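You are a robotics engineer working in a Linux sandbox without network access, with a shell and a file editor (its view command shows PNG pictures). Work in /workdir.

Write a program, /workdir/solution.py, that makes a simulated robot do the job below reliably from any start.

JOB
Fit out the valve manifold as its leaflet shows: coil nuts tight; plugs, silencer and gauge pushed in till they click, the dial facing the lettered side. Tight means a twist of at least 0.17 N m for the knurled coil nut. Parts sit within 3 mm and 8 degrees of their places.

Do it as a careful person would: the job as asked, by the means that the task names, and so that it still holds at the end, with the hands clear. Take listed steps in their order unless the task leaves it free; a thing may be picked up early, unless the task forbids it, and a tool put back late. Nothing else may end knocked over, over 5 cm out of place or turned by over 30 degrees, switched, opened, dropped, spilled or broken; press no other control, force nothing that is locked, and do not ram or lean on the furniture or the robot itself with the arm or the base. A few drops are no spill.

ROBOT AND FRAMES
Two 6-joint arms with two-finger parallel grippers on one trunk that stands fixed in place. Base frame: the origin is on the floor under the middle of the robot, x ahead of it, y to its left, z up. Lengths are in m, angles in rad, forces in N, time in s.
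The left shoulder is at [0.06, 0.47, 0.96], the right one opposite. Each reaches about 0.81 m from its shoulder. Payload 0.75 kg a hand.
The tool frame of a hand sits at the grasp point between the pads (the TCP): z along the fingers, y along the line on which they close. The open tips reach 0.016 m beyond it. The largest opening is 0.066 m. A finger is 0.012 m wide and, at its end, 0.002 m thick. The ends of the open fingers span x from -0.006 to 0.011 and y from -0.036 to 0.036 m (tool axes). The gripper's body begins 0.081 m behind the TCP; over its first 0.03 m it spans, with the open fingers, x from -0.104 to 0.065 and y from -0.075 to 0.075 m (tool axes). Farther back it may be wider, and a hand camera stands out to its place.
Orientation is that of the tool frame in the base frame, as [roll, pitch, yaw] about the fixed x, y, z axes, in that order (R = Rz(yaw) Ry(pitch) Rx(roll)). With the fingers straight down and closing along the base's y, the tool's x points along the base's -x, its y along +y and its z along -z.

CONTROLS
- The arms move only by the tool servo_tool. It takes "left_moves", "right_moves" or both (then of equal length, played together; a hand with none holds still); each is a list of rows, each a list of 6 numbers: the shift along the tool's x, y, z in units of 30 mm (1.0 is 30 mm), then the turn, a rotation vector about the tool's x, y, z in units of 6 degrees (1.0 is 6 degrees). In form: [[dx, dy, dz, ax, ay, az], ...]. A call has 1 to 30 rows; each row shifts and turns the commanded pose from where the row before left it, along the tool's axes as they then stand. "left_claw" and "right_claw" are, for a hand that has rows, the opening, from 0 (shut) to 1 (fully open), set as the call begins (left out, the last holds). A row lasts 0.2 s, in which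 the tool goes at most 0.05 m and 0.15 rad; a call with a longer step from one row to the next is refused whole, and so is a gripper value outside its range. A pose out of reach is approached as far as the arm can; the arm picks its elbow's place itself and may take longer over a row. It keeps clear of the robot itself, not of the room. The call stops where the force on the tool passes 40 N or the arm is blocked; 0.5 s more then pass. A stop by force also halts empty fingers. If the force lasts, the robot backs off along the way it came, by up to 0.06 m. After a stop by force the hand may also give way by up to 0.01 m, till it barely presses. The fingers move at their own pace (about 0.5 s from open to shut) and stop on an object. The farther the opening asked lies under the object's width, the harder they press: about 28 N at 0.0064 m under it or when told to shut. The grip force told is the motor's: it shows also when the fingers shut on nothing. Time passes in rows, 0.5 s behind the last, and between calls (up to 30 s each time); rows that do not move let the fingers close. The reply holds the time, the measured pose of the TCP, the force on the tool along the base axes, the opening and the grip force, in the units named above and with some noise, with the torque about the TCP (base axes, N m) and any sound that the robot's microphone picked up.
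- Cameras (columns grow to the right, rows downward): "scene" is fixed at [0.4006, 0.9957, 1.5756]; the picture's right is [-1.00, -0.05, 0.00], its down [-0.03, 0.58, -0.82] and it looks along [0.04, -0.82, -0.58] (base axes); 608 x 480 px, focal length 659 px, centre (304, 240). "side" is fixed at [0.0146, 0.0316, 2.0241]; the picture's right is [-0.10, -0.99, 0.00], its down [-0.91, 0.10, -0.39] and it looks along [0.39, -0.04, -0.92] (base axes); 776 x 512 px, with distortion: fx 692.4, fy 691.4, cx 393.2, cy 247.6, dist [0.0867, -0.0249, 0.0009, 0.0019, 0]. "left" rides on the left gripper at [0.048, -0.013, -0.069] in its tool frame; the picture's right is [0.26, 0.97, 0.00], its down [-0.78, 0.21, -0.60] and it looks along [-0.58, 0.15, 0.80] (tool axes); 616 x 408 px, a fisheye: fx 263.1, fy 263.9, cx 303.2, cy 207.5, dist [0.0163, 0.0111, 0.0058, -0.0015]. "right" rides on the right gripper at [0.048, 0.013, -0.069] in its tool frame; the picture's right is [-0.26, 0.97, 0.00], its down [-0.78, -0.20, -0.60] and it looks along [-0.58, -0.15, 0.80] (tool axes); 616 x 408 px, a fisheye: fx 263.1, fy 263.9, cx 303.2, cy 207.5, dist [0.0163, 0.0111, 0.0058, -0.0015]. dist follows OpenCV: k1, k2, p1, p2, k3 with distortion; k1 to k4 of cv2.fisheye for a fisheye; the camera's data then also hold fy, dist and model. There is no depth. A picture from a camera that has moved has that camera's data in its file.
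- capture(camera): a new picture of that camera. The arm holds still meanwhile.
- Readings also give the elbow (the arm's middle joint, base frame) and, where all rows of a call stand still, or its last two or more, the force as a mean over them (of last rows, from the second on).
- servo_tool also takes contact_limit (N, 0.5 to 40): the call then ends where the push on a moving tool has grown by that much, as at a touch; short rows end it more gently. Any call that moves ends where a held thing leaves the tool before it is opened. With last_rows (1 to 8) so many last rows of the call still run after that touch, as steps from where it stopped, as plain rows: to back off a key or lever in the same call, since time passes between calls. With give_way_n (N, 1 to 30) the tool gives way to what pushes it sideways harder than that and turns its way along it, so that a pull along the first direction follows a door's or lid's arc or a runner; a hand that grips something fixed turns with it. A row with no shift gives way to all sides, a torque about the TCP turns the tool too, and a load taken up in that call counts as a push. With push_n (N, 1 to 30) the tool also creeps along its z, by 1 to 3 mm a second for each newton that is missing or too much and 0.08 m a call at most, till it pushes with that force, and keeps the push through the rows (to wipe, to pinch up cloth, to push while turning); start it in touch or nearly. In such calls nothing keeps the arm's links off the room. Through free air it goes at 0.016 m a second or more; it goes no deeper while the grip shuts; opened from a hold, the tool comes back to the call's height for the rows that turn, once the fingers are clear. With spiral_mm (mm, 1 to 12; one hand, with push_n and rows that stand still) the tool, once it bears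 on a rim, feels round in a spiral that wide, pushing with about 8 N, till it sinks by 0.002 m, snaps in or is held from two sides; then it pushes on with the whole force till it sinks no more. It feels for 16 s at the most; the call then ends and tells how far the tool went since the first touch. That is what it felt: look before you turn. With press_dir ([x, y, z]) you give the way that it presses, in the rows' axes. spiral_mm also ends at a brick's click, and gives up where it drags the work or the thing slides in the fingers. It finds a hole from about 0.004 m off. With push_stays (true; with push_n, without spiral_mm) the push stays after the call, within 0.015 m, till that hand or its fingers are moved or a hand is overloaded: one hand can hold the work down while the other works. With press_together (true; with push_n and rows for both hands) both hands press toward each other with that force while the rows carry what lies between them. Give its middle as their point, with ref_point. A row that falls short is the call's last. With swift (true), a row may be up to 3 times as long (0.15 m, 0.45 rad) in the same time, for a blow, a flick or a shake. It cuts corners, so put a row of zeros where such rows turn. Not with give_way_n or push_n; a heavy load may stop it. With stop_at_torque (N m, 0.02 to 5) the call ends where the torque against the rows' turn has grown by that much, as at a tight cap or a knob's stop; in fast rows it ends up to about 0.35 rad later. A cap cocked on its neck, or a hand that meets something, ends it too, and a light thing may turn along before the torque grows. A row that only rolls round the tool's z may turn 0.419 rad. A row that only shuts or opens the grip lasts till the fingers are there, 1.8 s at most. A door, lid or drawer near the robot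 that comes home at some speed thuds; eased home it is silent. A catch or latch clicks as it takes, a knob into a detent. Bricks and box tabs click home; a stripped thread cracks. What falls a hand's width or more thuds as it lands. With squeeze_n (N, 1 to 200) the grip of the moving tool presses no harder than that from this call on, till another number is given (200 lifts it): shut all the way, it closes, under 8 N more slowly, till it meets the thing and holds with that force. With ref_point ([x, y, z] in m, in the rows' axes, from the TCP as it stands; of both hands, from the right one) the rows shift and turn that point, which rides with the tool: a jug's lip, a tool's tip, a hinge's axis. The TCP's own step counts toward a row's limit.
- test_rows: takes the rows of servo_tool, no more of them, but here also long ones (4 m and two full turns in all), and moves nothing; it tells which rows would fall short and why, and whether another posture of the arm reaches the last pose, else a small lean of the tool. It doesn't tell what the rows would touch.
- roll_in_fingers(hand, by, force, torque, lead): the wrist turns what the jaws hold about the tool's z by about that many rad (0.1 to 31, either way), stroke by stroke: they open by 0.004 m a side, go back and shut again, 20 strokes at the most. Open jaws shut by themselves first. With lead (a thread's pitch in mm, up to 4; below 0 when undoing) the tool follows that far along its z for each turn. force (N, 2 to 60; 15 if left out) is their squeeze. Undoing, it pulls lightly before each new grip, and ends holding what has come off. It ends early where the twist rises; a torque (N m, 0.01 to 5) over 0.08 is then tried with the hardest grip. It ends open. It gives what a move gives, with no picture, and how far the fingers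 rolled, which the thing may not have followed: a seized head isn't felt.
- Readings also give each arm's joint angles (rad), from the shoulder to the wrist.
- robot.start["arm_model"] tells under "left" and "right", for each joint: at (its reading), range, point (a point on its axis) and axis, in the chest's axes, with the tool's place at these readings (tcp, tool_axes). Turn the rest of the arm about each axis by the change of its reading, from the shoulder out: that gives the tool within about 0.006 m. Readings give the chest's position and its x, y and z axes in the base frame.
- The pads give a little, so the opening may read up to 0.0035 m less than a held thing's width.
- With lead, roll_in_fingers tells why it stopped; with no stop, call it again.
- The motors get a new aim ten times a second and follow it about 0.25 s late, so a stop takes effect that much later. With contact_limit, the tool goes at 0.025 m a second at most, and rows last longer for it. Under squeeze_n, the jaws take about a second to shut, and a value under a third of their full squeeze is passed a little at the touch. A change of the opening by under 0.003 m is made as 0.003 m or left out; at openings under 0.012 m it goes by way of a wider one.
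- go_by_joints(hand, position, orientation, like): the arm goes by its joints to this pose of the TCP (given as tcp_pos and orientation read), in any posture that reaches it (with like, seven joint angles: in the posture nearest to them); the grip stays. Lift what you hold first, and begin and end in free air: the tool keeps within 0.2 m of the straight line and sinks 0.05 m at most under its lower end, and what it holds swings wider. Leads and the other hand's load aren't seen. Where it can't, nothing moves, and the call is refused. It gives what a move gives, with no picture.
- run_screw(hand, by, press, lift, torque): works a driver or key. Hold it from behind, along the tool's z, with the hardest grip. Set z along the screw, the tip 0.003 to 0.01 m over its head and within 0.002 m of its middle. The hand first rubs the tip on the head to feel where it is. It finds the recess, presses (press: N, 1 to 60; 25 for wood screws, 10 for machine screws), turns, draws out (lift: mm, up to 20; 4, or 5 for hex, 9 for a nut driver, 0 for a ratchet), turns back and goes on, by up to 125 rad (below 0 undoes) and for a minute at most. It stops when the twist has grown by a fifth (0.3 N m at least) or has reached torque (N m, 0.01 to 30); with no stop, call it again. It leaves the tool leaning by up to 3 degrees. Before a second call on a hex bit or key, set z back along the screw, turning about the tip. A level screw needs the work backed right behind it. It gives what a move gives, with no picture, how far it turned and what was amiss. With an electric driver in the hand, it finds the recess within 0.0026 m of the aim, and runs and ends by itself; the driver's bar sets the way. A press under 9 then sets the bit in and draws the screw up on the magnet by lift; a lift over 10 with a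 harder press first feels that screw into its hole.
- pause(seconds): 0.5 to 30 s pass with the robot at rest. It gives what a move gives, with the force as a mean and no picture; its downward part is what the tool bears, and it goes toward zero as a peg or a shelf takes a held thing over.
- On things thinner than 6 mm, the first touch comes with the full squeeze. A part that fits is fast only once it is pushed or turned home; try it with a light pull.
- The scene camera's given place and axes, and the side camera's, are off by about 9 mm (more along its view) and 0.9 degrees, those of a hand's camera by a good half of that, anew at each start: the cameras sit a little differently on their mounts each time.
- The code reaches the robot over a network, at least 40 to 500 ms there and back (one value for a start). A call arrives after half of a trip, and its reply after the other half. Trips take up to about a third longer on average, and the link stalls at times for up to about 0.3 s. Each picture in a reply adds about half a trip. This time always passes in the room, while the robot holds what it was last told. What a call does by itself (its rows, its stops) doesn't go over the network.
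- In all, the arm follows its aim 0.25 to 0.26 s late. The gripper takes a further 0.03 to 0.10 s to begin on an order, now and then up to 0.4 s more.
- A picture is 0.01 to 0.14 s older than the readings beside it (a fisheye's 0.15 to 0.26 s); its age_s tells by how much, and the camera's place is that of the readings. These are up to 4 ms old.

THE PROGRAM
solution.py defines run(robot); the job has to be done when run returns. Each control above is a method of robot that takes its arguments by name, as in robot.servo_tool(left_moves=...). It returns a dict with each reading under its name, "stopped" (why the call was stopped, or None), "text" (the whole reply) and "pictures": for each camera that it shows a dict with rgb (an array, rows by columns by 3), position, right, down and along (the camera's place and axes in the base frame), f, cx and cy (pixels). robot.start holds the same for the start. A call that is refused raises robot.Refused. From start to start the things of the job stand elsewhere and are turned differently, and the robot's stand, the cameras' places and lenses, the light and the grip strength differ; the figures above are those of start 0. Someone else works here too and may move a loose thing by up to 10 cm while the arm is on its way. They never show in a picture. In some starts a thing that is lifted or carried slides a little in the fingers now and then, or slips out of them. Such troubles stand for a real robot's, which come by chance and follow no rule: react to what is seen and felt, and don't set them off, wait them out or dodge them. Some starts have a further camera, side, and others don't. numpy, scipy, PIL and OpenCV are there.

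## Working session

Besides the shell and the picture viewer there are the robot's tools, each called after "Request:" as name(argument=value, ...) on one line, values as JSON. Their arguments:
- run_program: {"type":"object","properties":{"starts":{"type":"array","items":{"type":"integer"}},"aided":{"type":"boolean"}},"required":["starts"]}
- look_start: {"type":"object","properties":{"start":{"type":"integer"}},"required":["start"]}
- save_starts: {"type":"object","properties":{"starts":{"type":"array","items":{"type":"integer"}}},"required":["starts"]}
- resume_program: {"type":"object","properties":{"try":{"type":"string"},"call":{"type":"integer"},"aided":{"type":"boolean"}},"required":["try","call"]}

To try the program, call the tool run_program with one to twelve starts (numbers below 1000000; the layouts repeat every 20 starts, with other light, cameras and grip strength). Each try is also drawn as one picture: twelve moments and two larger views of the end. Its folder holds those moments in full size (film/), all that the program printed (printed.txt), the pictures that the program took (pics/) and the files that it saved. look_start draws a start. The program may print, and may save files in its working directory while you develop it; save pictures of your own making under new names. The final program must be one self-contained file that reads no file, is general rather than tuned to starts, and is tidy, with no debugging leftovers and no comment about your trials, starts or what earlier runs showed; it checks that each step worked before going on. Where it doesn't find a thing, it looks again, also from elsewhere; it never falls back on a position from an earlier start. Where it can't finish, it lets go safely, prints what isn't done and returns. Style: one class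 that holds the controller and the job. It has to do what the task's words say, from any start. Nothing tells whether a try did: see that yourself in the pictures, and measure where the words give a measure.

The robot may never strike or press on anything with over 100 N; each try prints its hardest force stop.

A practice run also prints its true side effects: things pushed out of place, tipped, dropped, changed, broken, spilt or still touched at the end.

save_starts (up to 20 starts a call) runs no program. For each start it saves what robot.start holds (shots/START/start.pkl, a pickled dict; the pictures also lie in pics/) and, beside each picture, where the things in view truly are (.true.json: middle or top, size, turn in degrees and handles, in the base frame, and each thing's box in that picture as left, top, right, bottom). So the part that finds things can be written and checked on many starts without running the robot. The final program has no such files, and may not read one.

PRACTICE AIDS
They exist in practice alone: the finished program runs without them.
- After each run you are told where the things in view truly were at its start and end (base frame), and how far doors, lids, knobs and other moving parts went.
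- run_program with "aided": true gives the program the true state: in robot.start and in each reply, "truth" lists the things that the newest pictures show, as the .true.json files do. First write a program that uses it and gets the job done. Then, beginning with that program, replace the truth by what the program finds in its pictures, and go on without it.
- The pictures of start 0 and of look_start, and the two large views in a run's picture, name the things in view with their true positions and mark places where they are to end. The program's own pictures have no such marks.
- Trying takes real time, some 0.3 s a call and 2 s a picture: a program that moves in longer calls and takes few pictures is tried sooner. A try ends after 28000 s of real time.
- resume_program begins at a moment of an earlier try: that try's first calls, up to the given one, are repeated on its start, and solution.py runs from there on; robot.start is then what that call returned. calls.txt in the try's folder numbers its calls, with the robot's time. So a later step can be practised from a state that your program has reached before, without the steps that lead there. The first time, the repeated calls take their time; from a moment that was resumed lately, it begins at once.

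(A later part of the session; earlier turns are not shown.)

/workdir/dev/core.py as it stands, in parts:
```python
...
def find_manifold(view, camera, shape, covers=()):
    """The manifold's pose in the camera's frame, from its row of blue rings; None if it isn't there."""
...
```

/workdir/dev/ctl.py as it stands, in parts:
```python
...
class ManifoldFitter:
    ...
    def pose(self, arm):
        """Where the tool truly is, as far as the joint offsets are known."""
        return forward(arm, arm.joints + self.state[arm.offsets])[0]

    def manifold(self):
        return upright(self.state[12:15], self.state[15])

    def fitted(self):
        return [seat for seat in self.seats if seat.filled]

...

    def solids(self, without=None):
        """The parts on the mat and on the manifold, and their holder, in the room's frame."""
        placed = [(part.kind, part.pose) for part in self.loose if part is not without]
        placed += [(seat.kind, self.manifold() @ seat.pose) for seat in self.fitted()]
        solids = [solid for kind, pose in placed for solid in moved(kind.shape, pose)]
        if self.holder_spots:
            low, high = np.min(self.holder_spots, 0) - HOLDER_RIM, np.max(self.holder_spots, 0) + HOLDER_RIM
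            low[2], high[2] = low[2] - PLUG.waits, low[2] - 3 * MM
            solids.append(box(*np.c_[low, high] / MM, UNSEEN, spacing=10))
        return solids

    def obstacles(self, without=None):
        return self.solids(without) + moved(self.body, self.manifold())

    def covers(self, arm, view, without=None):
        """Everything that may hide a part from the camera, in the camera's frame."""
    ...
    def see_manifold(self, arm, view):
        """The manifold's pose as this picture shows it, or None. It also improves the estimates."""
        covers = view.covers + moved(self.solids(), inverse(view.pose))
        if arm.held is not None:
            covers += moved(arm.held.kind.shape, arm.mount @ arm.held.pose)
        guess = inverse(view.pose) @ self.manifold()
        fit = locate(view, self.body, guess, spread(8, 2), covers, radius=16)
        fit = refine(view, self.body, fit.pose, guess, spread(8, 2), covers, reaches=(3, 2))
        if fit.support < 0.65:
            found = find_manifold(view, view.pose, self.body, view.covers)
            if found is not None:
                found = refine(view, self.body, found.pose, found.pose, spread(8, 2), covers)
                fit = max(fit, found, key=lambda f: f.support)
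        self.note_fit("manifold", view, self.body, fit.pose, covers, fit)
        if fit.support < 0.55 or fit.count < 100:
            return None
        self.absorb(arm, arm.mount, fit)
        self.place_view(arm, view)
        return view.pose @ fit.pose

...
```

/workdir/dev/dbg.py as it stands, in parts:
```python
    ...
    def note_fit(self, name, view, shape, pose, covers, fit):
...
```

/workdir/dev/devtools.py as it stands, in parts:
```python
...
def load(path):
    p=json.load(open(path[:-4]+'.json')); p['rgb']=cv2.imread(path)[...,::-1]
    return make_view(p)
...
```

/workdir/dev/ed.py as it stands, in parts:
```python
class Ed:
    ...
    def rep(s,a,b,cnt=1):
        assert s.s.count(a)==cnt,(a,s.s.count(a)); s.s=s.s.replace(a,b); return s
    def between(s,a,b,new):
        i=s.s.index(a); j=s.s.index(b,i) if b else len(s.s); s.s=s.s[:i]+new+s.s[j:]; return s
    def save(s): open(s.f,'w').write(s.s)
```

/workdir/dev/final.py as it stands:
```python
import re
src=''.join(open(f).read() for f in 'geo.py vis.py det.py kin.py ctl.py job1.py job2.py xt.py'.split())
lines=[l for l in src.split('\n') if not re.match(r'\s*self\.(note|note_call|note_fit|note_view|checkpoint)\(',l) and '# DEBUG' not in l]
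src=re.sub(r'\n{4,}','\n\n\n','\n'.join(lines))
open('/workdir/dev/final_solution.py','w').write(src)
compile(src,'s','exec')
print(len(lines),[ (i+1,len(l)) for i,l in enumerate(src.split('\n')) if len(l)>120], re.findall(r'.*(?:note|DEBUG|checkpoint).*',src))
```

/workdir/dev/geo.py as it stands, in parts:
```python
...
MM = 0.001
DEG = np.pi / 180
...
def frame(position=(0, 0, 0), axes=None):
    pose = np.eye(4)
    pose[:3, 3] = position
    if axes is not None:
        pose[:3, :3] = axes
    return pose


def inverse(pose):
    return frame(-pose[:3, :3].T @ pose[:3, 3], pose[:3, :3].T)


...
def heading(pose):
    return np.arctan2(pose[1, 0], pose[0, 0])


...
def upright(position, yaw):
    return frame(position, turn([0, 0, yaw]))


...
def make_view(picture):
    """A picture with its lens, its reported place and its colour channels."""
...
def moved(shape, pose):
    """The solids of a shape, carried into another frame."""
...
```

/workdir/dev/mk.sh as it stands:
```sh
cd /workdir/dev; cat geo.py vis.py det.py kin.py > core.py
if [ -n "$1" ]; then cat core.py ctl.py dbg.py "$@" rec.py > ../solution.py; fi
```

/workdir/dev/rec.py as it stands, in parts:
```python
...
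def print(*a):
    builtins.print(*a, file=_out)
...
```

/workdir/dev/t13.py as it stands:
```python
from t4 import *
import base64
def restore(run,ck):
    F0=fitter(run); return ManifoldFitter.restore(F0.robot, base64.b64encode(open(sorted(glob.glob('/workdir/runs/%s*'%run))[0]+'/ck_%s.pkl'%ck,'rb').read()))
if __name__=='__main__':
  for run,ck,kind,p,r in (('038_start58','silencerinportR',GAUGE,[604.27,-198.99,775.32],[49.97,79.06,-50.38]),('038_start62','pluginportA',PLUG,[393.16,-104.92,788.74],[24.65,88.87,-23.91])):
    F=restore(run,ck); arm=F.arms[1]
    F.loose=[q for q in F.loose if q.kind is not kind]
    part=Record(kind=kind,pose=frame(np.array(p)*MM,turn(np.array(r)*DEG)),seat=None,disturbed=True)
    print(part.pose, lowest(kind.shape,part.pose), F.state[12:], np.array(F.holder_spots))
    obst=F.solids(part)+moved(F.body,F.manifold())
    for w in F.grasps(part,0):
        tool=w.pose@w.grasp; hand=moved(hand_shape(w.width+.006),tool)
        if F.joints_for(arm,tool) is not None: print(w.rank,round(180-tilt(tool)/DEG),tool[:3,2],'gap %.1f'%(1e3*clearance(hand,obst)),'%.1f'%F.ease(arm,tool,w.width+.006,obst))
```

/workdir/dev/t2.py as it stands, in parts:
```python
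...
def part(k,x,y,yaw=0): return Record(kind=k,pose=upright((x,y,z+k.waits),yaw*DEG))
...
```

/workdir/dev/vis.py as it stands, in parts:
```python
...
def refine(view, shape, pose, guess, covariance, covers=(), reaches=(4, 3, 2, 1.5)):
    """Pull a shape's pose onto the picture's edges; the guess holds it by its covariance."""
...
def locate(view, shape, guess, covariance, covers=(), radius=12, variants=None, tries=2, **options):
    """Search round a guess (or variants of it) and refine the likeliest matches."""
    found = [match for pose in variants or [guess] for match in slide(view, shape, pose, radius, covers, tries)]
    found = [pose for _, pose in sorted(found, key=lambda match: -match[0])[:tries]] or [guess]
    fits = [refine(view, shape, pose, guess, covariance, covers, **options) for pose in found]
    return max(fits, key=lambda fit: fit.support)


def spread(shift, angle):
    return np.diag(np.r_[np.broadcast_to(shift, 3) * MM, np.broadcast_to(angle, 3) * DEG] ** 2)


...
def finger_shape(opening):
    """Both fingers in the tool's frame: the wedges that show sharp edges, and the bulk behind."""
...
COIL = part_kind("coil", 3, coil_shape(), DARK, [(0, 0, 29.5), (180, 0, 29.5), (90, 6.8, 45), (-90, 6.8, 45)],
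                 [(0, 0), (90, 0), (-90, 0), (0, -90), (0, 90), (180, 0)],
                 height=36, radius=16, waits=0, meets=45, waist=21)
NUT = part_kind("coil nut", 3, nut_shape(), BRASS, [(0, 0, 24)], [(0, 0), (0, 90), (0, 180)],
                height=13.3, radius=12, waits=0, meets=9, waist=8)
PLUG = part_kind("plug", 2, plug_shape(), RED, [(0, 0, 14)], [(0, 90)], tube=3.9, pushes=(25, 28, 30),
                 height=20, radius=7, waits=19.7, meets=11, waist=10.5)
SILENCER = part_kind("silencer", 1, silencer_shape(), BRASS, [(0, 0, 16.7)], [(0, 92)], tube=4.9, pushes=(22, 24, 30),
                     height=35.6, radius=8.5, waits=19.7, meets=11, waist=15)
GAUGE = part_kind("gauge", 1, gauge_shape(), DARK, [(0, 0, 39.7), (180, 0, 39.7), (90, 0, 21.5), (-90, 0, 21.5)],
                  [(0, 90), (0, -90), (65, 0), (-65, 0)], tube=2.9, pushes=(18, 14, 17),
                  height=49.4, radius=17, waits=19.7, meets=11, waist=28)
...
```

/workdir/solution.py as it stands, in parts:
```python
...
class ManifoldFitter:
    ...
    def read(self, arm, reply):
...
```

```bash
cd /workdir/dev; python3 - <<'E'
from ed import Ed
e=Ed('ctl.py')
e.between('    def solids(self, without=None):','        if self.holder_spots:','''    def mounted(self):
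        """The fitted parts, in the manifold's frame."""
        return [solid for seat in self.fitted() for solid in moved(seat.kind.shape, seat.pose)]

    def solids(self, without=None):
        """The loose parts and their holder, in the room's frame."""
        solids = [solid for part in self.loose if part is not without for solid in moved(part.kind.shape, part.pose)]
''')
e.rep('moved(self.body, self.manifold())\n\n    def covers','moved(self.body + self.mounted(), self.manifold())\n\n    def covers')
e.between('''        guess = inverse(view.pose) @ self.manifold()
''','''        self.note_fit("manifold"''','''        guess, mounted = inverse(view.pose) @ self.manifold(), self.mounted()

        def fit_near(pose):
            around = covers + moved(mounted, pose)
            rough = locate(view, self.body, pose, spread(8, 2), around, radius=16)
            return refine(view, self.body, rough.pose, pose, spread(8, 2), around, reaches=(3, 2))

        fit = fit_near(guess)
        if fit.support < 0.65:
            whole = self.body + mounted
            variants = [guess @ upright((x * MM, 0, 0), yaw * DEG) for x in (-12, 0, 12) for yaw in range(-8, 9, 4)]
            others = (locate(view, whole, guess, spread(15, 4), covers, radius=40, variants=variants, tries=3),
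                      find_manifold(view, view.pose, whole, view.covers))
            fit = max([fit] + [fit_near(other.pose) for other in others if other and other.support > 0.55],
                      key=lambda fit: fit.support)
''')
e.rep('''self.note_fit("manifold", view, self.body, fit.pose, covers, fit)''','''self.note_fit("manifold", view, self.body, fit.pose, covers + moved(mounted, fit.pose), fit)''')
e.save()
E
sed -n '/def mounted/,/def absorb/p' ctl.py; cat ed.py; grep -n "class Record" -A6 geo.py; sh mk.sh job1.py job2.py xt.py
cat > t26.py <<'E'
from t13 import *
import sys,re,time
for run in sys.argv[1:]:
    d='/workdir/runs/'+run; ck='a'; call=0; todo=[]
    for l in open(d+'/dbg.txt'):
        m=re.match(r' #(\d+)\[',l)
        if m: call=int(m.group(1))
        if l.startswith('CHECKPOINT'): ck=l.split()[1]
        m=re.match(r'fit(\d+) manifold sup (\S+) +(\d+) \[(.*)\] \[(.*)\]',l)
        if m and 0<float(m.group(2))<0.65 and int(m.group(1))>8: todo.append((call,ck,m.group(1),m.group(2),m.group(4),m.group(5)))
    if not todo: continue
    log=pickle.load(open(d+'/log.pkl','rb')); f=open(d+'/views.pkl','rb'); M=[]
    while True:
        try: M.append(pickle.load(f))
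        except EOFError: break
    for call,ck,n,sup,p,r in todo[:9]:
        m=[m for m in M if m['i']>call][0]
        v=make_view(log[m['i']][2]['pictures'][m['arm']]); v.pose=m['pose']; v.covers=moved(finger_shape(m['opening']),m['mount'])
        F=restore(run,ck); F.state=m['state']; arm=F.arms[m['arm']=='right']; arm.mount=m['mount']; F.loose=[]
        arm.held=m['held'] and Record(kind={k.name:k for k in (COIL,NUT,PLUG,SILENCER,GAUGE)}[m['held'][0]],pose=m['held'][1])
        out=[]; F.note_fit=lambda name,view,shape,pose,cov,fit: out.append((fit.support,fit.count,view.pose@pose)); F.absorb=lambda *a:None; F.place_view=lambda *a:None
        t=time.time(); F.see_manifold(arm,v); s,c,W=out[0]
        print(run,n,ck,sup,p,r.split()[-1],'->','%.2f'%s,c,W[:3,3]*1e3,'%.1f'%(heading(W)/DEG),'est',F.state[12:14]*1e3,'%.1fs'%(time.time()-t),flush=True)
E
timeout 560 python3 t26.py 041_start67 041_start69 041_start70 041_start71 041_start73 041_start76 045_start79 045_start83 045_start87 040_start16 040_start1
```

```text
    def mounted(self):
        """The fitted parts, in the manifold's frame."""
        return [solid for seat in self.fitted() for solid in moved(seat.kind.shape, seat.pose)]

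    def solids(self, without=None):
        """The loose parts and their holder, in the room's frame."""
        solids = [solid for part in self.loose if part is not without for solid in moved(part.kind.shape, part.pose)]
        if self.holder_spots:
            low, high = np.min(self.holder_spots, 0) - HOLDER_RIM, np.max(self.holder_spots, 0) + HOLDER_RIM
            low[2], high[2] = low[2] - PLUG.waits, low[2] - 3 * MM
            solids.append(box(*np.c_[low, high] / MM, UNSEEN, spacing=10))
        return solids

    def obstacles(self, without=None):
        return self.solids(without) + moved(self.body + self.mounted(), self.manifold())

    def covers(self, arm, view, without=None):
        """Everything that may hide a part from the camera, in the camera's frame."""
        return view.covers + moved(self.obstacles(without), inverse(view.pose))

    def see_manifold(self, arm, view):
        """The manifold's pose as this picture shows it, or None. It also improves the estimates."""
        covers = view.covers + moved(self.solids(), inverse(view.pose))
        if arm.held is not None:
            covers += moved(arm.held.kind.shape, arm.mount @ arm.held.pose)
        guess, mounted = inverse(view.pose) @ self.manifold(), self.mounted()

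        def fit_near(pose):
            around = covers + moved(mounted, pose)
            rough = locate(view, self.body, pose, spread(8, 2), around, radius=16)
            return refine(view, self.body, rough.pose, pose, spread(8, 2), around, reaches=(3, 2))

        fit = fit_near(guess)
        if fit.support < 0.65:
            whole = self.body + mounted
            variants = [guess @ upright((x * MM, 0, 0), yaw * DEG) for x in (-12, 0, 12) for yaw in range(-8, 9, 4)]
            others = (locate(view, whole, guess, spread(15, 4), covers, radius=40, variants=variants, tries=3),
                      find_manifold(view, view.pose, whole, view.covers))
            fit = max([fit] + [fit_near(other.pose) for other in others if other and other.support > 0.55],
                      key=lambda fit: fit.support)
        self.note_fit("manifold", view, self.body, fit.pose, covers + moved(mounted, fit.pose), fit)
        if fit.support < 0.55 or fit.count < 100:
            return None
        self.absorb(arm, arm.mount, fit)
        self.place_view(arm, view)
        return view.pose @ fit.pose

    def absorb(self, arm, mount, fit):
class Ed:
    def __init__(s,f): s.f=f; s.s=open(f).read()
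    def rep(s,a,b,cnt=1):
        assert s.s.count(a)==cnt,(a,s.s.count(a)); s.s=s.s.replace(a,b); return s
    def between(s,a,b,new):
        i=s.s.index(a); j=s.s.index(b,i) if b else len(s.s); s.s=s.s[:i]+new+s.s[j:]; return s
    def save(s): open(s.f,'w').write(s.s)
041_start67 036 coil2 0.58 405.49 104.52 745.79 -0.71 -> 0.58 458 [405.49 104.52 745.79] -0.7 est [405.89 104.5 ] 4.1s
041_start67 135 silencerinportR 0.38 430.72 -61.83 744.84 -1.54 -> 0.74 398 [429.71 -41.12 745.58] -3.0 est [427.26 -54.61] 3.6s
041_start67 137 silencerinportR 0.3 424.84 -44.24 750.18 0.16 -> 0.88 551 [429.49 -43.16 745.07] -3.3 est [427.26 -54.61] 3.7s
041_start67 140 silencerinportR 0.37 430.96 -64.58 746.58 -0.95 -> 0.60 322 [429.   -41.69 745.25] -3.3 est [427.26 -54.61] 2.4s
041_start67 142 silencerinportR 0.35 425.89 -44.49 747.31 -0.1 -> 0.88 536 [429.42 -42.7  745.2 ] -3.4 est [427.26 -54.61] 2.8s
041_start67 144 silencerinportR 0.34 425.46 -43.49 746.2  0.64 -> 0.82 610 [429.67 -43.16 745.05] -3.1 est [427.26 -54.61] 2.5s
041_start67 164 silencerinportR 0.32 426.67 -41.82 745.62 -0.09 -> 0.90 377 [429.68 -43.3  744.56] -3.0 est [427.26 -54.61] 2.1s
041_start67 165 silencerinportR 0.3 426.68 -41.66 745.62 -0.07 -> 0.90 377 [429.68 -43.3  744.56] -3.0 est [427.26 -54.61] 2.0s
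041_start67 166 silencerinportR 0.37 427.73 -45.58 746.33 -0.61 -> 0.85 492 [430.08 -43.54 745.41] -2.9 est [427.26 -54.61] 2.3s
041_start69 036 coil1 0.64 405.38 105.62 747.53 -0.53 -> 0.65 498 [405.39 105.65 747.49] -0.5 est [404.78 106.01] 2.0s
041_start69 044 coil2 0.6 405.51 105.32 747.27 -0.52 -> 0.60 427 [405.51 105.32 747.27] -0.5 est [405.06 105.96] 3.0s
041_start69 179 silencerinportR 0.61 426.25 -54.62 747.71 0.47 -> 0.65 240 [426.26 -54.62 747.79] 0.5 est [425.56 -56.66] 2.4s
041_start69 183 silencerinportR 0.4 431.59 -62.61 745.95 -2.17 -> 0.75 369 [429.83 -41.41 747.68] -4.4 est [425.63 -56.56] 2.4s
041_start69 185 silencerinportR 0.33 421.49 -45.3  747.82 0.36 -> 0.85 501 [430.36 -42.7  746.72] -4.6 est [425.63 -56.56] 2.7s
041_start69 188 silencerinportR 0.27 427.19 -43.39 743.53 -1.24 -> 0.77 513 [430.37 -42.17 746.57] -4.3 est [425.63 -56.56] 2.8s
041_start69 190 silencerinportR 0.33 421.61 -44.59 749.21 0.22 -> 0.85 501 [430.88 -41.88 747.4 ] -4.3 est [425.63 -56.56] 2.7s
041_start69 193 silencerinportR 0.26 427.41 -43.77 743.07 -1.04 -> 0.77 525 [430.75 -42.38 747.11] -4.3 est [425.63 -56.56] 2.5s
041_start69 195 silencerinportR 0.33 421.05 -45.03 748.88 -0.12 -> 0.86 509 [430.32 -42.4  747.35] -4.5 est [425.63 -56.56] 4.0s
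041_start70 034 coil2 0.6 406.26 105.81 744.68 -0.62 -> 0.60 484 [406.24 105.81 744.66] -0.6 est [406.1  105.85] 3.6s
041_start70 062 coilnut3 0.42 423.87 -44.09 741.32 0.87 -> 0.72 561 [423.82 -31.99 744.38] 0.9 est [425.31 -48.96] 5.0s
041_start71 036 coil2 0.61 404.89 104.93 748.71 -1.36 -> 0.61 369 [404.89 104.93 748.71] -1.4 est [404.79 104.86] 2.8s
041_start71 064 coilnut3 0.24 428.26 -65.94 754.37 -0.38 -> 0.67 486 [425.62 -37.75 748.27] 1.9 est [428.12 -66.79] 6.8s
041_start73 026 coil1 0.61 406.72 106.16 746.49 -1.36 -> 0.61 626 [406.72 106.16 746.49] -1.4 est [406.36 106.03] 3.9s
041_start73 034 coil2 0.57 406.34 105.93 746.1  -1.38 -> 0.57 475 [406.34 105.93 746.1 ] -1.4 est [406.22 106.19] 4.2s
041_start73 066 coilnut3 0.48 427.81 -66.06 745.05 0.66 -> 0.69 541 [427.89 -60.87 746.71] 0.8 est [426.83 -67.14] 7.0s
041_start76 026 coil1 0.62 406.24 105.11 748.05 -0.6 -> 0.63 645 [406.23 105.11 748.04] -0.6 est [406.07 104.78] 4.1s
041_start76 036 coil2 0.58 406.68 104.54 747.48 -0.63 -> 0.58 509 [406.68 104.54 747.48] -0.6 est [406.16 104.84] 4.2s
041_start76 095 coilnut3 0.6 407.91 104.11 747.8  -0.25 -> 0.60 576 [407.91 104.11 747.8 ] -0.2 est [406.35 104.79] 6.7s
041_start76 183 silencerinportR 0.54 424.48 -58.32 747.68 1.35 -> 0.57 227 [424.5  -58.35 747.8 ] 1.4 est [427.56 -59.36] 2.5s
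041_start76 190 silencerinportR 0.6 421.64 -61.17 745.72 2.78 -> 0.60 236 [421.64 -61.17 745.72] 2.8 est [425.29 -60.14] 2.0s
041_start76 194 silencerinportR 0.43 422.38 -61.08 747.98 2.87 -> 0.43 287 [422.38 -61.08 747.98] 2.9 est [423.58 -60.66] 2.0s
045_start79 028 coil1 0.63 405.41 104.76 747.27 -0.71 -> 0.63 582 [405.43 104.76 747.27] -0.7 est [405.18 104.8 ] 2.5s
045_start79 038 coil2 0.58 404.71 104.9  747.76 -0.72 -> 0.59 417 [404.71 104.89 747.78] -0.7 est [404.86 104.94] 2.3s
045_start79 115 gaugeinportP 0.41 542.57 -33.49 747.27 -0.22 -> 0.79 332 [547.81 -33.85 746.7 ] -1.7 est [543.51 -24.38] 2.1s
045_start79 116 gaugeinportP 0.24 540.2  -32.24 755.15 2.1 -> 0.84 522 [546.62 -34.14 747.23] -1.3 est [543.51 -24.38] 3.8s
045_start79 117 gaugeinportP 0.36 548.84 -33.23 754.44 1.4 -> 0.74 288 [546.32 -35.96 746.63] -1.5 est [543.51 -24.38] 2.9s
045_start79 118 gaugeinportP 0.27 542.37 -32.8  744.56 2.93 -> 0.90 510 [547.46 -33.89 746.38] -1.5 est [543.51 -24.38] 3.5s
045_start79 119 gaugeinportP 0.23 541.54 -34.5  751.86 2. -> 0.83 495 [547.25 -34.49 747.46] -1.4 est [543.51 -24.38] 7.0s
045_start83 034 coil2 0.61 403.2  105.58 746.77 -0.67 -> 0.61 514 [403.17 105.59 746.76] -0.7 est [403.   105.71] 3.0s
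045_start83 074 coilnut3 0.49 428.44 -59.54 745.89 1.12 -> 0.71 504 [428.22 -54.33 747.31] 1.0 est [426.38 -65.49] 4.7s
045_start87 042 coil2 0.63 406.7  103.33 745.65 -1.76 -> 0.63 481 [406.7  103.33 745.65] -1.8 est [406.83 103.49] 3.2s
045_start87 113 gaugeinportP 0.47 547.51 -32.15 743.55 2.13 -> 0.83 328 [551.48 -33.   745.29] 0.5 est [548.24 -26.07] 3.0s
040_start16 113 coilnut3 0.42 421.88 -24.57 742.45 1.61 -> 0.73 508 [421.8  -12.67 747.4 ] 1.5 est [422.17 -29.41] 4.6s
040_start16 164 pluginportA 0.48 406.37 102.98 748.21 1.75 -> 0.81 435 [406.67 101.48 746.54] -0.2 est [406.09 109.71] 5.2s
040_start16 171 L 0.41 427.02 -67.91 741.94 0.43 -> 0.77 417 [426.89 -52.2  746.19] 0.5 est [426.75 -74.41] 5.8s
040_start16 196 pluginportB 0.53 416.43  20.89 748.55 -0.36 -> 0.53 363 [416.43  20.89 748.55] -0.4 est [415.56  31.76] 4.7s
040_start16 209 L 0.37 426.52 -51.09 739.64 0.7 -> 0.80 423 [426.55 -38.61 745.91] 0.7 est [425.99 -59.73] 6.7s
040_start1 034 coil2 0.61 406.03 104.31 745.13 -2.35 -> 0.61 579 [406.03 104.31 745.13] -2.4 est [405.94 104.  ] 4.3s
040_start1 078 coilnut3 0.53 427.51 -64.13 745.47 1.46 -> 0.68 524 [427.31 -57.94 747.19] 1.4 est [425.76 -65.73] 6.9s
040_start1 103 pluginportA 0.43 403.64 101.88 747.42 0.63 -> 0.69 543 [404.05 100.14 745.58] -1.6 est [404.93 109.4 ] 3.7s
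040_start1 119 L 0.38 425.57 -58.66 741.06 0.97 -> 0.76 411 [426.23 -49.97 745.7 ] 0.9 est [426.71 -66.03] 6.2s
```

```bash
cd /workdir/dev; cat xt.py; sh mk.sh job1.py job2.py xt.py; python3 -c "import ast;ast.parse(open('/workdir/solution.py').read())"; python3 final.py
```

```text
def run(robot):
    ManifoldFitter(robot).work()
1826 [] []
```

Request:
run_program(starts=[91,92,93,94,95,96,97,98,99,100,101,102])

```text
start 91: the program ran to its end; ended at 1292 s after 599 calls; force stops 0; side effects: none; picture: runs/046_start91/film.png
truly, at the start (base frame, m): solenoid coil middle [0.572, 0.267, 0.766], turned -20.0 degrees; solenoid coil middle [0.577, 0.193, 0.766], turned -98.0 degrees; solenoid coil middle [0.571, 0.121, 0.766], turned -170.0 degrees; knurled coil nut middle [0.49, 0.26, 0.755], turned -90.0 degrees; knurled coil nut middle [0.49, 0.194, 0.755], turned -90.0 degrees; knurled coil nut middle [0.49, 0.128, 0.755], turned -90.0 degrees; pressure gauge middle [0.59, -0.21, 0.787], turned -90.0 degrees; blanking plug middle [0.52, -0.21, 0.772], turned -90.0 degrees; blanking plug middle [0.52, -0.29, 0.772], turned -90.0 degrees; bronze silencer middle [0.59, -0.29, 0.78], turned -90.0 degrees; valve kit board middle [0.52, -0.03, 0.754], turned -90.0 degrees; valve manifold middle [0.55, -0.03, 0.79], turned -90.0 degrees
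truly, at the end (base frame, m): solenoid coil middle [0.576, 0.025, 0.806], turned -88.0 degrees; solenoid coil middle [0.577, -0.031, 0.806], turned -90.0 degrees; solenoid coil middle [0.579, -0.087, 0.806], turned -89.0 degrees; knurled coil nut middle [0.57, -0.031, 0.832], turned -111.0 degrees; knurled coil nut middle [0.572, -0.087, 0.832], turned -19.0 degrees; knurled coil nut middle [0.569, 0.025, 0.832], turned -68.0 degrees; pressure gauge middle [0.517, 0.034, 0.82], turned -88.0 degrees; blanking plug middle [0.518, -0.014, 0.805], turned -59.0 degrees; blanking plug middle [0.519, -0.056, 0.805], turned -74.0 degrees; bronze silencer middle [0.52, -0.098, 0.813], turned -73.0 degrees; sliding jaw middle [0.61, 0.478, 0.751], turned 92.0 degrees; clamping knob middle [0.697, 0.458, 0.758], turned -90.0 degrees; aluminium billet middle [0.701, 0.54, 0.757], turned 2.0 degrees

start 92: the program ran to its end; ended at 946 s after 451 calls; force stops 1, the hardest at 44 N; side effects: none; picture: runs/046_start92/film.png
truly, at the start (base frame, m): solenoid coil middle [0.572, 0.267, 0.766], turned -20.0 degrees; solenoid coil middle [0.577, 0.193, 0.766], turned -98.0 degrees; solenoid coil middle [0.571, 0.121, 0.766], turned -170.0 degrees; knurled coil nut middle [0.49, 0.26, 0.755], turned -90.0 degrees; knurled coil nut middle [0.49, 0.194, 0.755], turned -90.0 degrees; knurled coil nut middle [0.49, 0.128, 0.755], turned -90.0 degrees; pressure gauge middle [0.59, -0.21, 0.787], turned -90.0 degrees; blanking plug middle [0.52, -0.21, 0.772], turned -90.0 degrees; blanking plug middle [0.52, -0.29, 0.772], turned -90.0 degrees; bronze silencer middle [0.59, -0.29, 0.78], turned -90.0 degrees; valve kit board middle [0.52, -0.03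, 0.754], turned -90.0 degrees; valve manifold middle [0.55, -0.03, 0.79], turned -90.0 degrees
truly, at the end (base frame, m): solenoid coil middle [0.582, 0.029, 0.806], turned -90.0 degrees; solenoid coil middle [0.581, -0.028, 0.806], turned -91.0 degrees; solenoid coil middle [0.581, -0.083, 0.806], turned -90.0 degrees; knurled coil nut middle [0.575, 0.029, 0.832], turned -133.0 degrees; knurled coil nut middle [0.574, -0.027, 0.832], turned -30.0 degrees; knurled coil nut middle [0.574, -0.083, 0.832], turned 16.0 degrees; pressure gauge middle [0.523, 0.039, 0.82], turned -91.0 degrees; blanking plug middle [0.522, -0.009, 0.805], turned -75.0 degrees; blanking plug middle [0.522, -0.051, 0.805], turned -60.0 degrees; bronze silencer middle [0.522, -0.093, 0.813], turned -70.0 degrees; sliding jaw middle [0.61, 0.478, 0.751], turned 92.0 degrees; fixed jaw middle [0.61, 0.542, 0.751], turned 92.0 degrees; clamping knob middle [0.697, 0.458, 0.758], turned -90.0 degrees; aluminium billet middle [0.701, 0.54, 0.757], turned 2.0 degrees

start 93: the program ran to its end; ended at 1079 s after 441 calls; force stops 0; side effects: none; picture: runs/046_start93/film.png
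truly, at the start (base frame, m): solenoid coil middle [0.572, 0.267, 0.766], turned -20.0 degrees; solenoid coil middle [0.577, 0.193, 0.766], turned -98.0 degrees; solenoid coil middle [0.571, 0.121, 0.766], turned -170.0 degrees; knurled coil nut middle [0.49, 0.26, 0.755], turned -90.0 degrees; knurled coil nut middle [0.49, 0.194, 0.755], turned -90.0 degrees; knurled coil nut middle [0.49, 0.128, 0.755], turned -90.0 degrees; pressure gauge middle [0.59, -0.21, 0.787], turned -90.0 degrees; blanking plug middle [0.52, -0.21, 0.772], turned -90.0 degrees; blanking plug middle [0.52, -0.29, 0.772], turned -90.0 degrees; bronze silencer middle [0.59, -0.29, 0.78], turned -90.0 degrees; valve kit board middle [0.52, -0.03, 0.754], turned -90.0 degrees; valve manifold middle [0.55, -0.03, 0.79], turned -90.0 degrees
truly, at the end (base frame, m): solenoid coil middle [0.578, 0.025, 0.806], turned -90.0 degrees; solenoid coil middle [0.578, -0.031, 0.806], turned -90.0 degrees; solenoid coil middle [0.577, -0.087, 0.806], turned -90.0 degrees; knurled coil nut middle [0.571, 0.026, 0.832], turned 71.0 degrees; knurled coil nut middle [0.571, -0.03, 0.832], turned 20.0 degrees; knurled coil nut middle [0.57, -0.086, 0.832], turned 18.0 degrees; pressure gauge middle [0.519, 0.036, 0.82], turned -90.0 degrees; blanking plug middle [0.519, -0.012, 0.805], turned -61.0 degrees; blanking plug middle [0.518, -0.054, 0.805], turned -74.0 degrees; bronze silencer middle [0.518, -0.096, 0.813], turned -77.0 degrees; sliding jaw middle [0.61, 0.478, 0.751], turned 92.0 degrees; fixed jaw middle [0.61, 0.542, 0.751], turned 92.0 degrees; clamping knob middle [0.697, 0.458, 0.758], turned -90.0 degrees; aluminium billet middle [0.701, 0.54, 0.757], turned 2.0 degrees

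start 94: the program ran to its end; ended at 811 s after 414 calls; force stops 0; side effects: none; picture: runs/046_start94/film.png
truly, at the start (base frame, m): solenoid coil middle [0.572, 0.267, 0.766], turned -20.0 degrees; solenoid coil middle [0.577, 0.193, 0.766], turned -98.0 degrees; solenoid coil middle [0.571, 0.121, 0.766], turned -170.0 degrees; knurled coil nut middle [0.49, 0.26, 0.755], turned -90.0 degrees; knurled coil nut middle [0.49, 0.194, 0.755], turned -90.0 degrees; knurled coil nut middle [0.49, 0.128, 0.755], turned -90.0 degrees; pressure gauge middle [0.59, -0.21, 0.787], turned -90.0 degrees; blanking plug middle [0.52, -0.21, 0.772], turned -90.0 degrees; blanking plug middle [0.52, -0.29, 0.772], turned -90.0 degrees; bronze silencer middle [0.59, -0.29, 0.78], turned -90.0 degrees; valve kit board middle [0.52, -0.03, 0.754], turned -90.0 degrees; valve manifold middle [0.55, -0.03, 0.79], turned -90.0 degrees; fixed jaw middle [0.61, 0.898, 0.751], turned -92.0 degrees; fixed jaw middle [0.61, 0.542, 0.751], turned 92.0 degrees
truly, at the end (base frame, m): solenoid coil middle [0.559, 0.018, 0.806], turned -89.0 degrees; solenoid coil middle [0.56, -0.038, 0.806], turned -89.0 degrees; solenoid coil middle [0.561, -0.094, 0.806], turned -89.0 degrees; knurled coil nut middle [0.552, 0.018, 0.832], turned -102.0 degrees; knurled coil nut middle [0.553, -0.038, 0.832], turned 2.0 degrees; knurled coil nut middle [0.554, -0.094, 0.832], turned 28.0 degrees; pressure gauge middle [0.5, 0.027, 0.82], turned -89.0 degrees; blanking plug middle [0.501, -0.021, 0.805], turned -74.0 degrees; blanking plug middle [0.501, -0.063, 0.805], turned -57.0 degrees; bronze silencer middle [0.502, -0.105, 0.813], turned -72.0 degrees;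 sliding jaw middle [0.61, 0.478, 0.751], turned 92.0 degrees; fixed jaw middle [0.61, 0.542, 0.751], turned 92.0 degrees; clamping knob middle [0.697, 0.458, 0.758], turned -90.0 degrees; aluminium billet middle [0.701, 0.54, 0.757], turned 2.0 degrees

start 95: the program ran to its end; ended at 953 s after 453 calls; force stops 0; side effects: none; picture: runs/046_start95/film.png
truly, at the start (base frame, m): solenoid coil middle [0.572, 0.267, 0.766], turned -20.0 degrees; solenoid coil middle [0.577, 0.193, 0.766], turned -98.0 degrees; solenoid coil middle [0.571, 0.121, 0.766], turned -170.0 degrees; knurled coil nut middle [0.49, 0.26, 0.755], turned -90.0 degrees; knurled coil nut middle [0.49, 0.194, 0.755], turned -90.0 degrees; knurled coil nut middle [0.49, 0.128, 0.755], turned -90.0 degrees; pressure gauge middle [0.59, -0.21, 0.787], turned -90.0 degrees; blanking plug middle [0.52, -0.21, 0.772], turned -90.0 degrees; blanking plug middle [0.52, -0.29, 0.772], turned -90.0 degrees; bronze silencer middle [0.59, -0.29, 0.78], turned -90.0 degrees; valve manifold middle [0.55, -0.03, 0.79], turned -90.0 degrees; valve kit board middle [0.52, -0.03, 0.754], turned -90.0 degrees
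truly, at the end (base frame, m): solenoid coil middle [0.575, 0.022, 0.806], turned -89.0 degrees; solenoid coil middle [0.576, -0.034, 0.806], turned -89.0 degrees; solenoid coil middle [0.576, -0.09, 0.806], turned -88.0 degrees; knurled coil nut middle [0.568, 0.022, 0.832], turned -109.0 degrees; knurled coil nut middle [0.569, -0.034, 0.832], turned -7.0 degrees; knurled coil nut middle [0.57, -0.09, 0.832], turned 21.0 degrees; pressure gauge middle [0.516, 0.031, 0.82], turned -89.0 degrees; blanking plug middle [0.517, -0.017, 0.805], turned -78.0 degrees; blanking plug middle [0.517, -0.059, 0.805], turned -59.0 degrees; bronze silencer middle [0.518, -0.101, 0.813], turned -74.0 degrees; sliding jaw middle [0.61, 0.478, 0.751], turned 92.0 degrees; fixed jaw middle [0.61, 0.542, 0.751], turned 92.0 degrees; clamping knob middle [0.697, 0.458, 0.758], turned -90.0 degrees; aluminium billet middle [0.701, 0.54, 0.757], turned 2.0 degrees

start 96: the program ran to its end; ended at 1014 s after 478 calls; force stops 3, the hardest at 47 N; side effects: none; picture: runs/046_start96/film.png
truly, at the start (base frame, m): solenoid coil middle [0.572, 0.267, 0.766], turned -20.0 degrees; solenoid coil middle [0.577, 0.193, 0.766], turned -98.0 degrees; solenoid coil middle [0.571, 0.121, 0.766], turned -170.0 degrees; knurled coil nut middle [0.49, 0.26, 0.755], turned -90.0 degrees; knurled coil nut middle [0.49, 0.194, 0.755], turned -90.0 degrees; knurled coil nut middle [0.49, 0.128, 0.755], turned -90.0 degrees; pressure gauge middle [0.59, -0.21, 0.787], turned -90.0 degrees; blanking plug middle [0.52, -0.21, 0.772], turned -90.0 degrees; blanking plug middle [0.52, -0.29, 0.772], turned -90.0 degrees; bronze silencer middle [0.59, -0.29, 0.78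], turned -90.0 degrees; valve manifold middle [0.55, -0.03, 0.79], turned -90.0 degrees; valve kit board middle [0.52, -0.03, 0.754], turned -90.0 degrees
truly, at the end (base frame, m): solenoid coil middle [0.581, 0.026, 0.806], turned -90.0 degrees; solenoid coil middle [0.581, -0.031, 0.806], turned -90.0 degrees; solenoid coil middle [0.582, -0.086, 0.806], turned -90.0 degrees; knurled coil nut middle [0.574, 0.026, 0.832], turned -92.0 degrees; knurled coil nut middle [0.574, -0.03, 0.832], turned -24.0 degrees; knurled coil nut middle [0.575, -0.086, 0.832], turned 21.0 degrees; pressure gauge middle [0.522, 0.036, 0.82], turned -90.0 degrees; blanking plug middle [0.522, -0.012, 0.805], turned -78.0 degrees; blanking plug middle [0.523, -0.054, 0.805], turned -60.0 degrees; bronze silencer middle [0.523, -0.096, 0.813], turned -74.0 degrees; clamping knob middle [0.697, 0.458, 0.758], turned -90.0 degrees; aluminium billet middle [0.701, 0.54, 0.757], turned 2.0 degrees

start 97: the program ran to its end; ended at 924 s after 453 calls; force stops 1, the hardest at 47 N; side effects: none; picture: runs/046_start97/film.png
truly, at the start (base frame, m): solenoid coil middle [0.572, 0.267, 0.766], turned -20.0 degrees; solenoid coil middle [0.577, 0.193, 0.766], turned -98.0 degrees; solenoid coil middle [0.571, 0.121, 0.766], turned -170.0 degrees; knurled coil nut middle [0.49, 0.26, 0.755], turned -90.0 degrees; knurled coil nut middle [0.49, 0.194, 0.755], turned -90.0 degrees; knurled coil nut middle [0.49, 0.128, 0.755], turned -90.0 degrees; pressure gauge middle [0.59, -0.21, 0.787], turned -90.0 degrees; blanking plug middle [0.52, -0.21, 0.772], turned -90.0 degrees; blanking plug middle [0.52, -0.29, 0.772], turned -90.0 degrees; bronze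 silencer middle [0.59, -0.29, 0.78], turned -90.0 degrees; valve kit board middle [0.52, -0.03, 0.754], turned -90.0 degrees; valve manifold middle [0.55, -0.03, 0.79], turned -90.0 degrees
truly, at the end (base frame, m): solenoid coil middle [0.577, 0.024, 0.806], turned -88.0 degrees; solenoid coil middle [0.578, -0.032, 0.806], turned -89.0 degrees; solenoid coil middle [0.579, -0.088, 0.806], turned -89.0 degrees; knurled coil nut middle [0.57, 0.024, 0.832], turned -124.0 degrees; knurled coil nut middle [0.571, -0.032, 0.832], turned -3.0 degrees; knurled coil nut middle [0.572, -0.088, 0.832], turned 29.0 degrees; pressure gauge middle [0.518, 0.033, 0.82], turned -89.0 degrees; blanking plug middle [0.519, -0.015, 0.805], turned -75.0 degrees; blanking plug middle [0.519, -0.057, 0.805], turned -58.0 degrees; bronze silencer middle [0.52, -0.099, 0.813], turned -84.0 degrees; sliding jaw middle [0.61, 0.478, 0.751], turned 92.0 degrees; fixed jaw middle [0.61, 0.542, 0.751], turned 92.0 degrees; clamping knob middle [0.697, 0.458, 0.758], turned -90.0 degrees; aluminium billet middle [0.701, 0.54, 0.757], turned 2.0 degrees

start 98: the program ran to its end; ended at 822 s after 405 calls; force stops 1, the hardest at 40 N; side effects: none; picture: runs/046_start98/film.png
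truly, at the start (base frame, m): solenoid coil middle [0.572, 0.267, 0.766], turned -20.0 degrees; solenoid coil middle [0.577, 0.193, 0.766], turned -98.0 degrees; solenoid coil middle [0.571, 0.121, 0.766], turned -170.0 degrees; knurled coil nut middle [0.49, 0.26, 0.755], turned -90.0 degrees; knurled coil nut middle [0.49, 0.194, 0.755], turned -90.0 degrees; knurled coil nut middle [0.49, 0.128, 0.755], turned -90.0 degrees; pressure gauge middle [0.59, -0.21, 0.787], turned -90.0 degrees; blanking plug middle [0.52, -0.21, 0.772], turned -90.0 degrees; blanking plug middle [0.52, -0.29, 0.772], turned -90.0 degrees; bronze silencer middle [0.59, -0.29, 0.78], turned -90.0 degrees; valve kit board middle [0.52, -0.03, 0.754], turned -90.0 degrees; valve manifold middle [0.55, -0.03, 0.79], turned -90.0 degrees
truly, at the end (base frame, m): solenoid coil middle [0.574, 0.02, 0.806], turned -91.0 degrees; solenoid coil middle [0.572, -0.036, 0.806], turned -91.0 degrees; solenoid coil middle [0.571, -0.092, 0.806], turned -91.0 degrees; knurled coil nut middle [0.567, 0.02, 0.832], turned -123.0 degrees; knurled coil nut middle [0.566, -0.036, 0.832], turned -20.0 degrees; knurled coil nut middle [0.564, -0.092, 0.832], turned 25.0 degrees; pressure gauge middle [0.515, 0.031, 0.82], turned -92.0 degrees; blanking plug middle [0.514, -0.017, 0.805], turned -61.0 degrees; blanking plug middle [0.513, -0.059, 0.805], turned -76.0 degrees; bronze silencer middle [0.512, -0.101, 0.813], turned -77.0 degrees; sliding jaw middle [0.61, 0.478, 0.751], turned 92.0 degrees; fixed jaw middle [0.61, 0.542, 0.751], turned 92.0 degrees; clamping knob middle [0.697, 0.458, 0.758], turned -90.0 degrees; aluminium billet middle [0.701, 0.54, 0.757], turned 2.0 degrees

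start 99: the program ran to its end; ended at 936 s after 450 calls; force stops 0; side effects: none; picture: runs/046_start99/film.png
truly, at the start (base frame, m): solenoid coil middle [0.572, 0.267, 0.766], turned -20.0 degrees; solenoid coil middle [0.577, 0.193, 0.766], turned -98.0 degrees; solenoid coil middle [0.571, 0.121, 0.766], turned -170.0 degrees; knurled coil nut middle [0.49, 0.26, 0.755], turned -90.0 degrees; knurled coil nut middle [0.49, 0.194, 0.755], turned -90.0 degrees; knurled coil nut middle [0.49, 0.128, 0.755], turned -90.0 degrees; pressure gauge middle [0.59, -0.21, 0.787], turned -90.0 degrees; blanking plug middle [0.52, -0.21, 0.772], turned -90.0 degrees; blanking plug middle [0.52, -0.29, 0.772], turned -90.0 degrees; bronze silencer middle [0.59, -0.29, 0.78], turned -90.0 degrees; valve kit board middle [0.52, -0.03, 0.754], turned -90.0 degrees; valve manifold middle [0.55, -0.03, 0.79], turned -90.0 degrees
truly, at the end (base frame, m): solenoid coil middle [0.577, 0.026, 0.806], turned -90.0 degrees; solenoid coil middle [0.576, -0.03, 0.806], turned -90.0 degrees; solenoid coil middle [0.576, -0.086, 0.806], turned -91.0 degrees; knurled coil nut middle [0.57, 0.026, 0.832], turned -125.0 degrees; knurled coil nut middle [0.569, -0.03, 0.832], turned -4.0 degrees; knurled coil nut middle [0.569, -0.086, 0.832], turned 25.0 degrees; pressure gauge middle [0.518, 0.036, 0.82], turned -90.0 degrees; blanking plug middle [0.517, -0.011, 0.805], turned -77.0 degrees; blanking plug middle [0.517, -0.053, 0.805], turned -59.0 degrees; bronze silencer middle [0.517, -0.095, 0.813], turned -73.0 degrees; sliding jaw middle [0.61, 0.478, 0.751], turned 92.0 degrees; fixed jaw middle [0.61, 0.542, 0.751], turned 92.0 degrees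; clamping knob middle [0.697, 0.458, 0.758], turned -90.0 degrees; aluminium billet middle [0.701, 0.54, 0.757], turned 2.0 degrees

start 100: the program ran to its end; ended at 982 s after 452 calls; force stops 0; side effects: none; picture: runs/046_start100/film.png
truly, at the start (base frame, m): solenoid coil middle [0.572, 0.267, 0.766], turned -20.0 degrees; solenoid coil middle [0.577, 0.193, 0.766], turned -98.0 degrees; solenoid coil middle [0.571, 0.121, 0.766], turned -170.0 degrees; knurled coil nut middle [0.49, 0.26, 0.755], turned -90.0 degrees; knurled coil nut middle [0.49, 0.194, 0.755], turned -90.0 degrees; knurled coil nut middle [0.49, 0.128, 0.755], turned -90.0 degrees; pressure gauge middle [0.59, -0.21, 0.787], turned -90.0 degrees; blanking plug middle [0.52, -0.21, 0.772], turned -90.0 degrees; blanking plug middle [0.52, -0.29, 0.772], turned -90.0 degrees; bronze silencer middle [0.59, -0.29, 0.78], turned -90.0 degrees; fixed jaw middle [0.61, 0.898, 0.751], turned -92.0 degrees; fixed jaw middle [0.61, 0.542, 0.751], turned 92.0 degrees; sliding jaw middle [0.61, 0.962, 0.751], turned -92.0 degrees; sliding jaw middle [0.61, 0.478, 0.751], turned 92.0 degrees
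truly, at the end (base frame, m): solenoid coil middle [0.563, 0.024, 0.806], turned -88.0 degrees; solenoid coil middle [0.565, -0.032, 0.806], turned -88.0 degrees; solenoid coil middle [0.567, -0.088, 0.806], turned -88.0 degrees; knurled coil nut middle [0.556, 0.024, 0.832], turned 33.0 degrees; knurled coil nut middle [0.558, -0.032, 0.832], turned -6.0 degrees; knurled coil nut middle [0.56, -0.088, 0.832], turned 28.0 degrees; pressure gauge middle [0.504, 0.032, 0.82], turned -88.0 degrees; blanking plug middle [0.506, -0.016, 0.805], turned -75.0 degrees; blanking plug middle [0.507, -0.058, 0.805], turned -57.0 degrees; bronze silencer middle [0.509, -0.1, 0.813], turned -69.0 degrees; sliding jaw middle [0.61, 0.478, 0.751], turned 92.0 degrees; fixed jaw middle [0.61, 0.542, 0.751], turned 92.0 degrees; clamping knob middle [0.697, 0.458, 0.758], turned -90.0 degrees; aluminium billet middle [0.701, 0.54, 0.757], turned 2.0 degrees

start 101: the program ran to its end; ended at 932 s after 423 calls; force stops 1, the hardest at 40 N; side effects: none; picture: runs/046_start101/film.png
truly, at the start (base frame, m): solenoid coil middle [0.572, 0.267, 0.766], turned -20.0 degrees; solenoid coil middle [0.577, 0.193, 0.766], turned -98.0 degrees; solenoid coil middle [0.571, 0.121, 0.766], turned -170.0 degrees; knurled coil nut middle [0.49, 0.26, 0.755], turned -90.0 degrees; knurled coil nut middle [0.49, 0.194, 0.755], turned -90.0 degrees; knurled coil nut middle [0.49, 0.128, 0.755], turned -90.0 degrees; pressure gauge middle [0.59, -0.21, 0.787], turned -90.0 degrees; blanking plug middle [0.52, -0.21, 0.772], turned -90.0 degrees; blanking plug middle [0.52, -0.29, 0.772], turned -90.0 degrees; bronze silencer middle [0.59, -0.29, 0.78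], turned -90.0 degrees; valve kit board middle [0.52, -0.03, 0.754], turned -90.0 degrees; valve manifold middle [0.55, -0.03, 0.79], turned -90.0 degrees
truly, at the end (base frame, m): solenoid coil middle [0.553, 0.012, 0.806], turned -91.0 degrees; solenoid coil middle [0.552, -0.044, 0.806], turned -91.0 degrees; solenoid coil middle [0.552, -0.1, 0.806], turned -91.0 degrees; knurled coil nut middle [0.547, 0.012, 0.832], turned -134.0 degrees; knurled coil nut middle [0.546, -0.044, 0.832], turned -13.0 degrees; knurled coil nut middle [0.545, -0.1, 0.832], turned 20.0 degrees; pressure gauge middle [0.495, 0.023, 0.82], turned -91.0 degrees; blanking plug middle [0.494, -0.025, 0.805], turned -76.0 degrees; blanking plug middle [0.493, -0.067, 0.805], turned -58.0 degrees; bronze silencer middle [0.492, -0.109, 0.813], turned -72.0 degrees; sliding jaw middle [0.61, 0.478, 0.751], turned 92.0 degrees; clamping knob middle [0.697, 0.458, 0.758], turned -90.0 degrees; aluminium billet middle [0.701, 0.54, 0.757], turned 2.0 degrees

start 102: the program ran to its end; ended at 955 s after 438 calls; force stops 0; side effects: none; picture: runs/046_start102/film.png
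truly, at the start (base frame, m): solenoid coil middle [0.572, 0.267, 0.766], turned -20.0 degrees; solenoid coil middle [0.577, 0.193, 0.766], turned -98.0 degrees; solenoid coil middle [0.571, 0.121, 0.766], turned -170.0 degrees; knurled coil nut middle [0.49, 0.26, 0.755], turned -90.0 degrees; knurled coil nut middle [0.49, 0.194, 0.755], turned -90.0 degrees; knurled coil nut middle [0.49, 0.128, 0.755], turned -90.0 degrees; pressure gauge middle [0.59, -0.21, 0.787], turned -90.0 degrees; blanking plug middle [0.52, -0.21, 0.772], turned -90.0 degrees; blanking plug middle [0.52, -0.29, 0.772], turned -90.0 degrees; bronze silencer middle [0.59, -0.29, 0.78], turned -90.0 degrees; valve manifold middle [0.55, -0.03, 0.79], turned -90.0 degrees; valve kit board middle [0.52, -0.03, 0.754], turned -90.0 degrees
truly, at the end (base frame, m): solenoid coil middle [0.584, 0.02, 0.806], turned -93.0 degrees; solenoid coil middle [0.583, -0.035, 0.806], turned -91.0 degrees; solenoid coil middle [0.581, -0.091, 0.806], turned -92.0 degrees; knurled coil nut middle [0.578, 0.021, 0.832], turned -112.0 degrees; knurled coil nut middle [0.576, -0.035, 0.832], turned 3.0 degrees; knurled coil nut middle [0.574, -0.091, 0.832], turned 12.0 degrees; pressure gauge middle [0.526, 0.033, 0.82], turned -92.0 degrees; blanking plug middle [0.524, -0.015, 0.805], turned -62.0 degrees; blanking plug middle [0.523, -0.057, 0.805], turned -83.0 degrees; bronze silencer middle [0.521, -0.099, 0.813], turned -74.0 degrees; sliding jaw middle [0.61, 0.478, 0.751], turned 92.0 degrees; fixed jaw middle [0.61, 0.542, 0.751], turned 92.0 degrees; clamping knob middle [0.697, 0.458, 0.758], turned -90.0 degrees; aluminium billet middle [0.701, 0.54, 0.757], turned 2.0 degrees
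```

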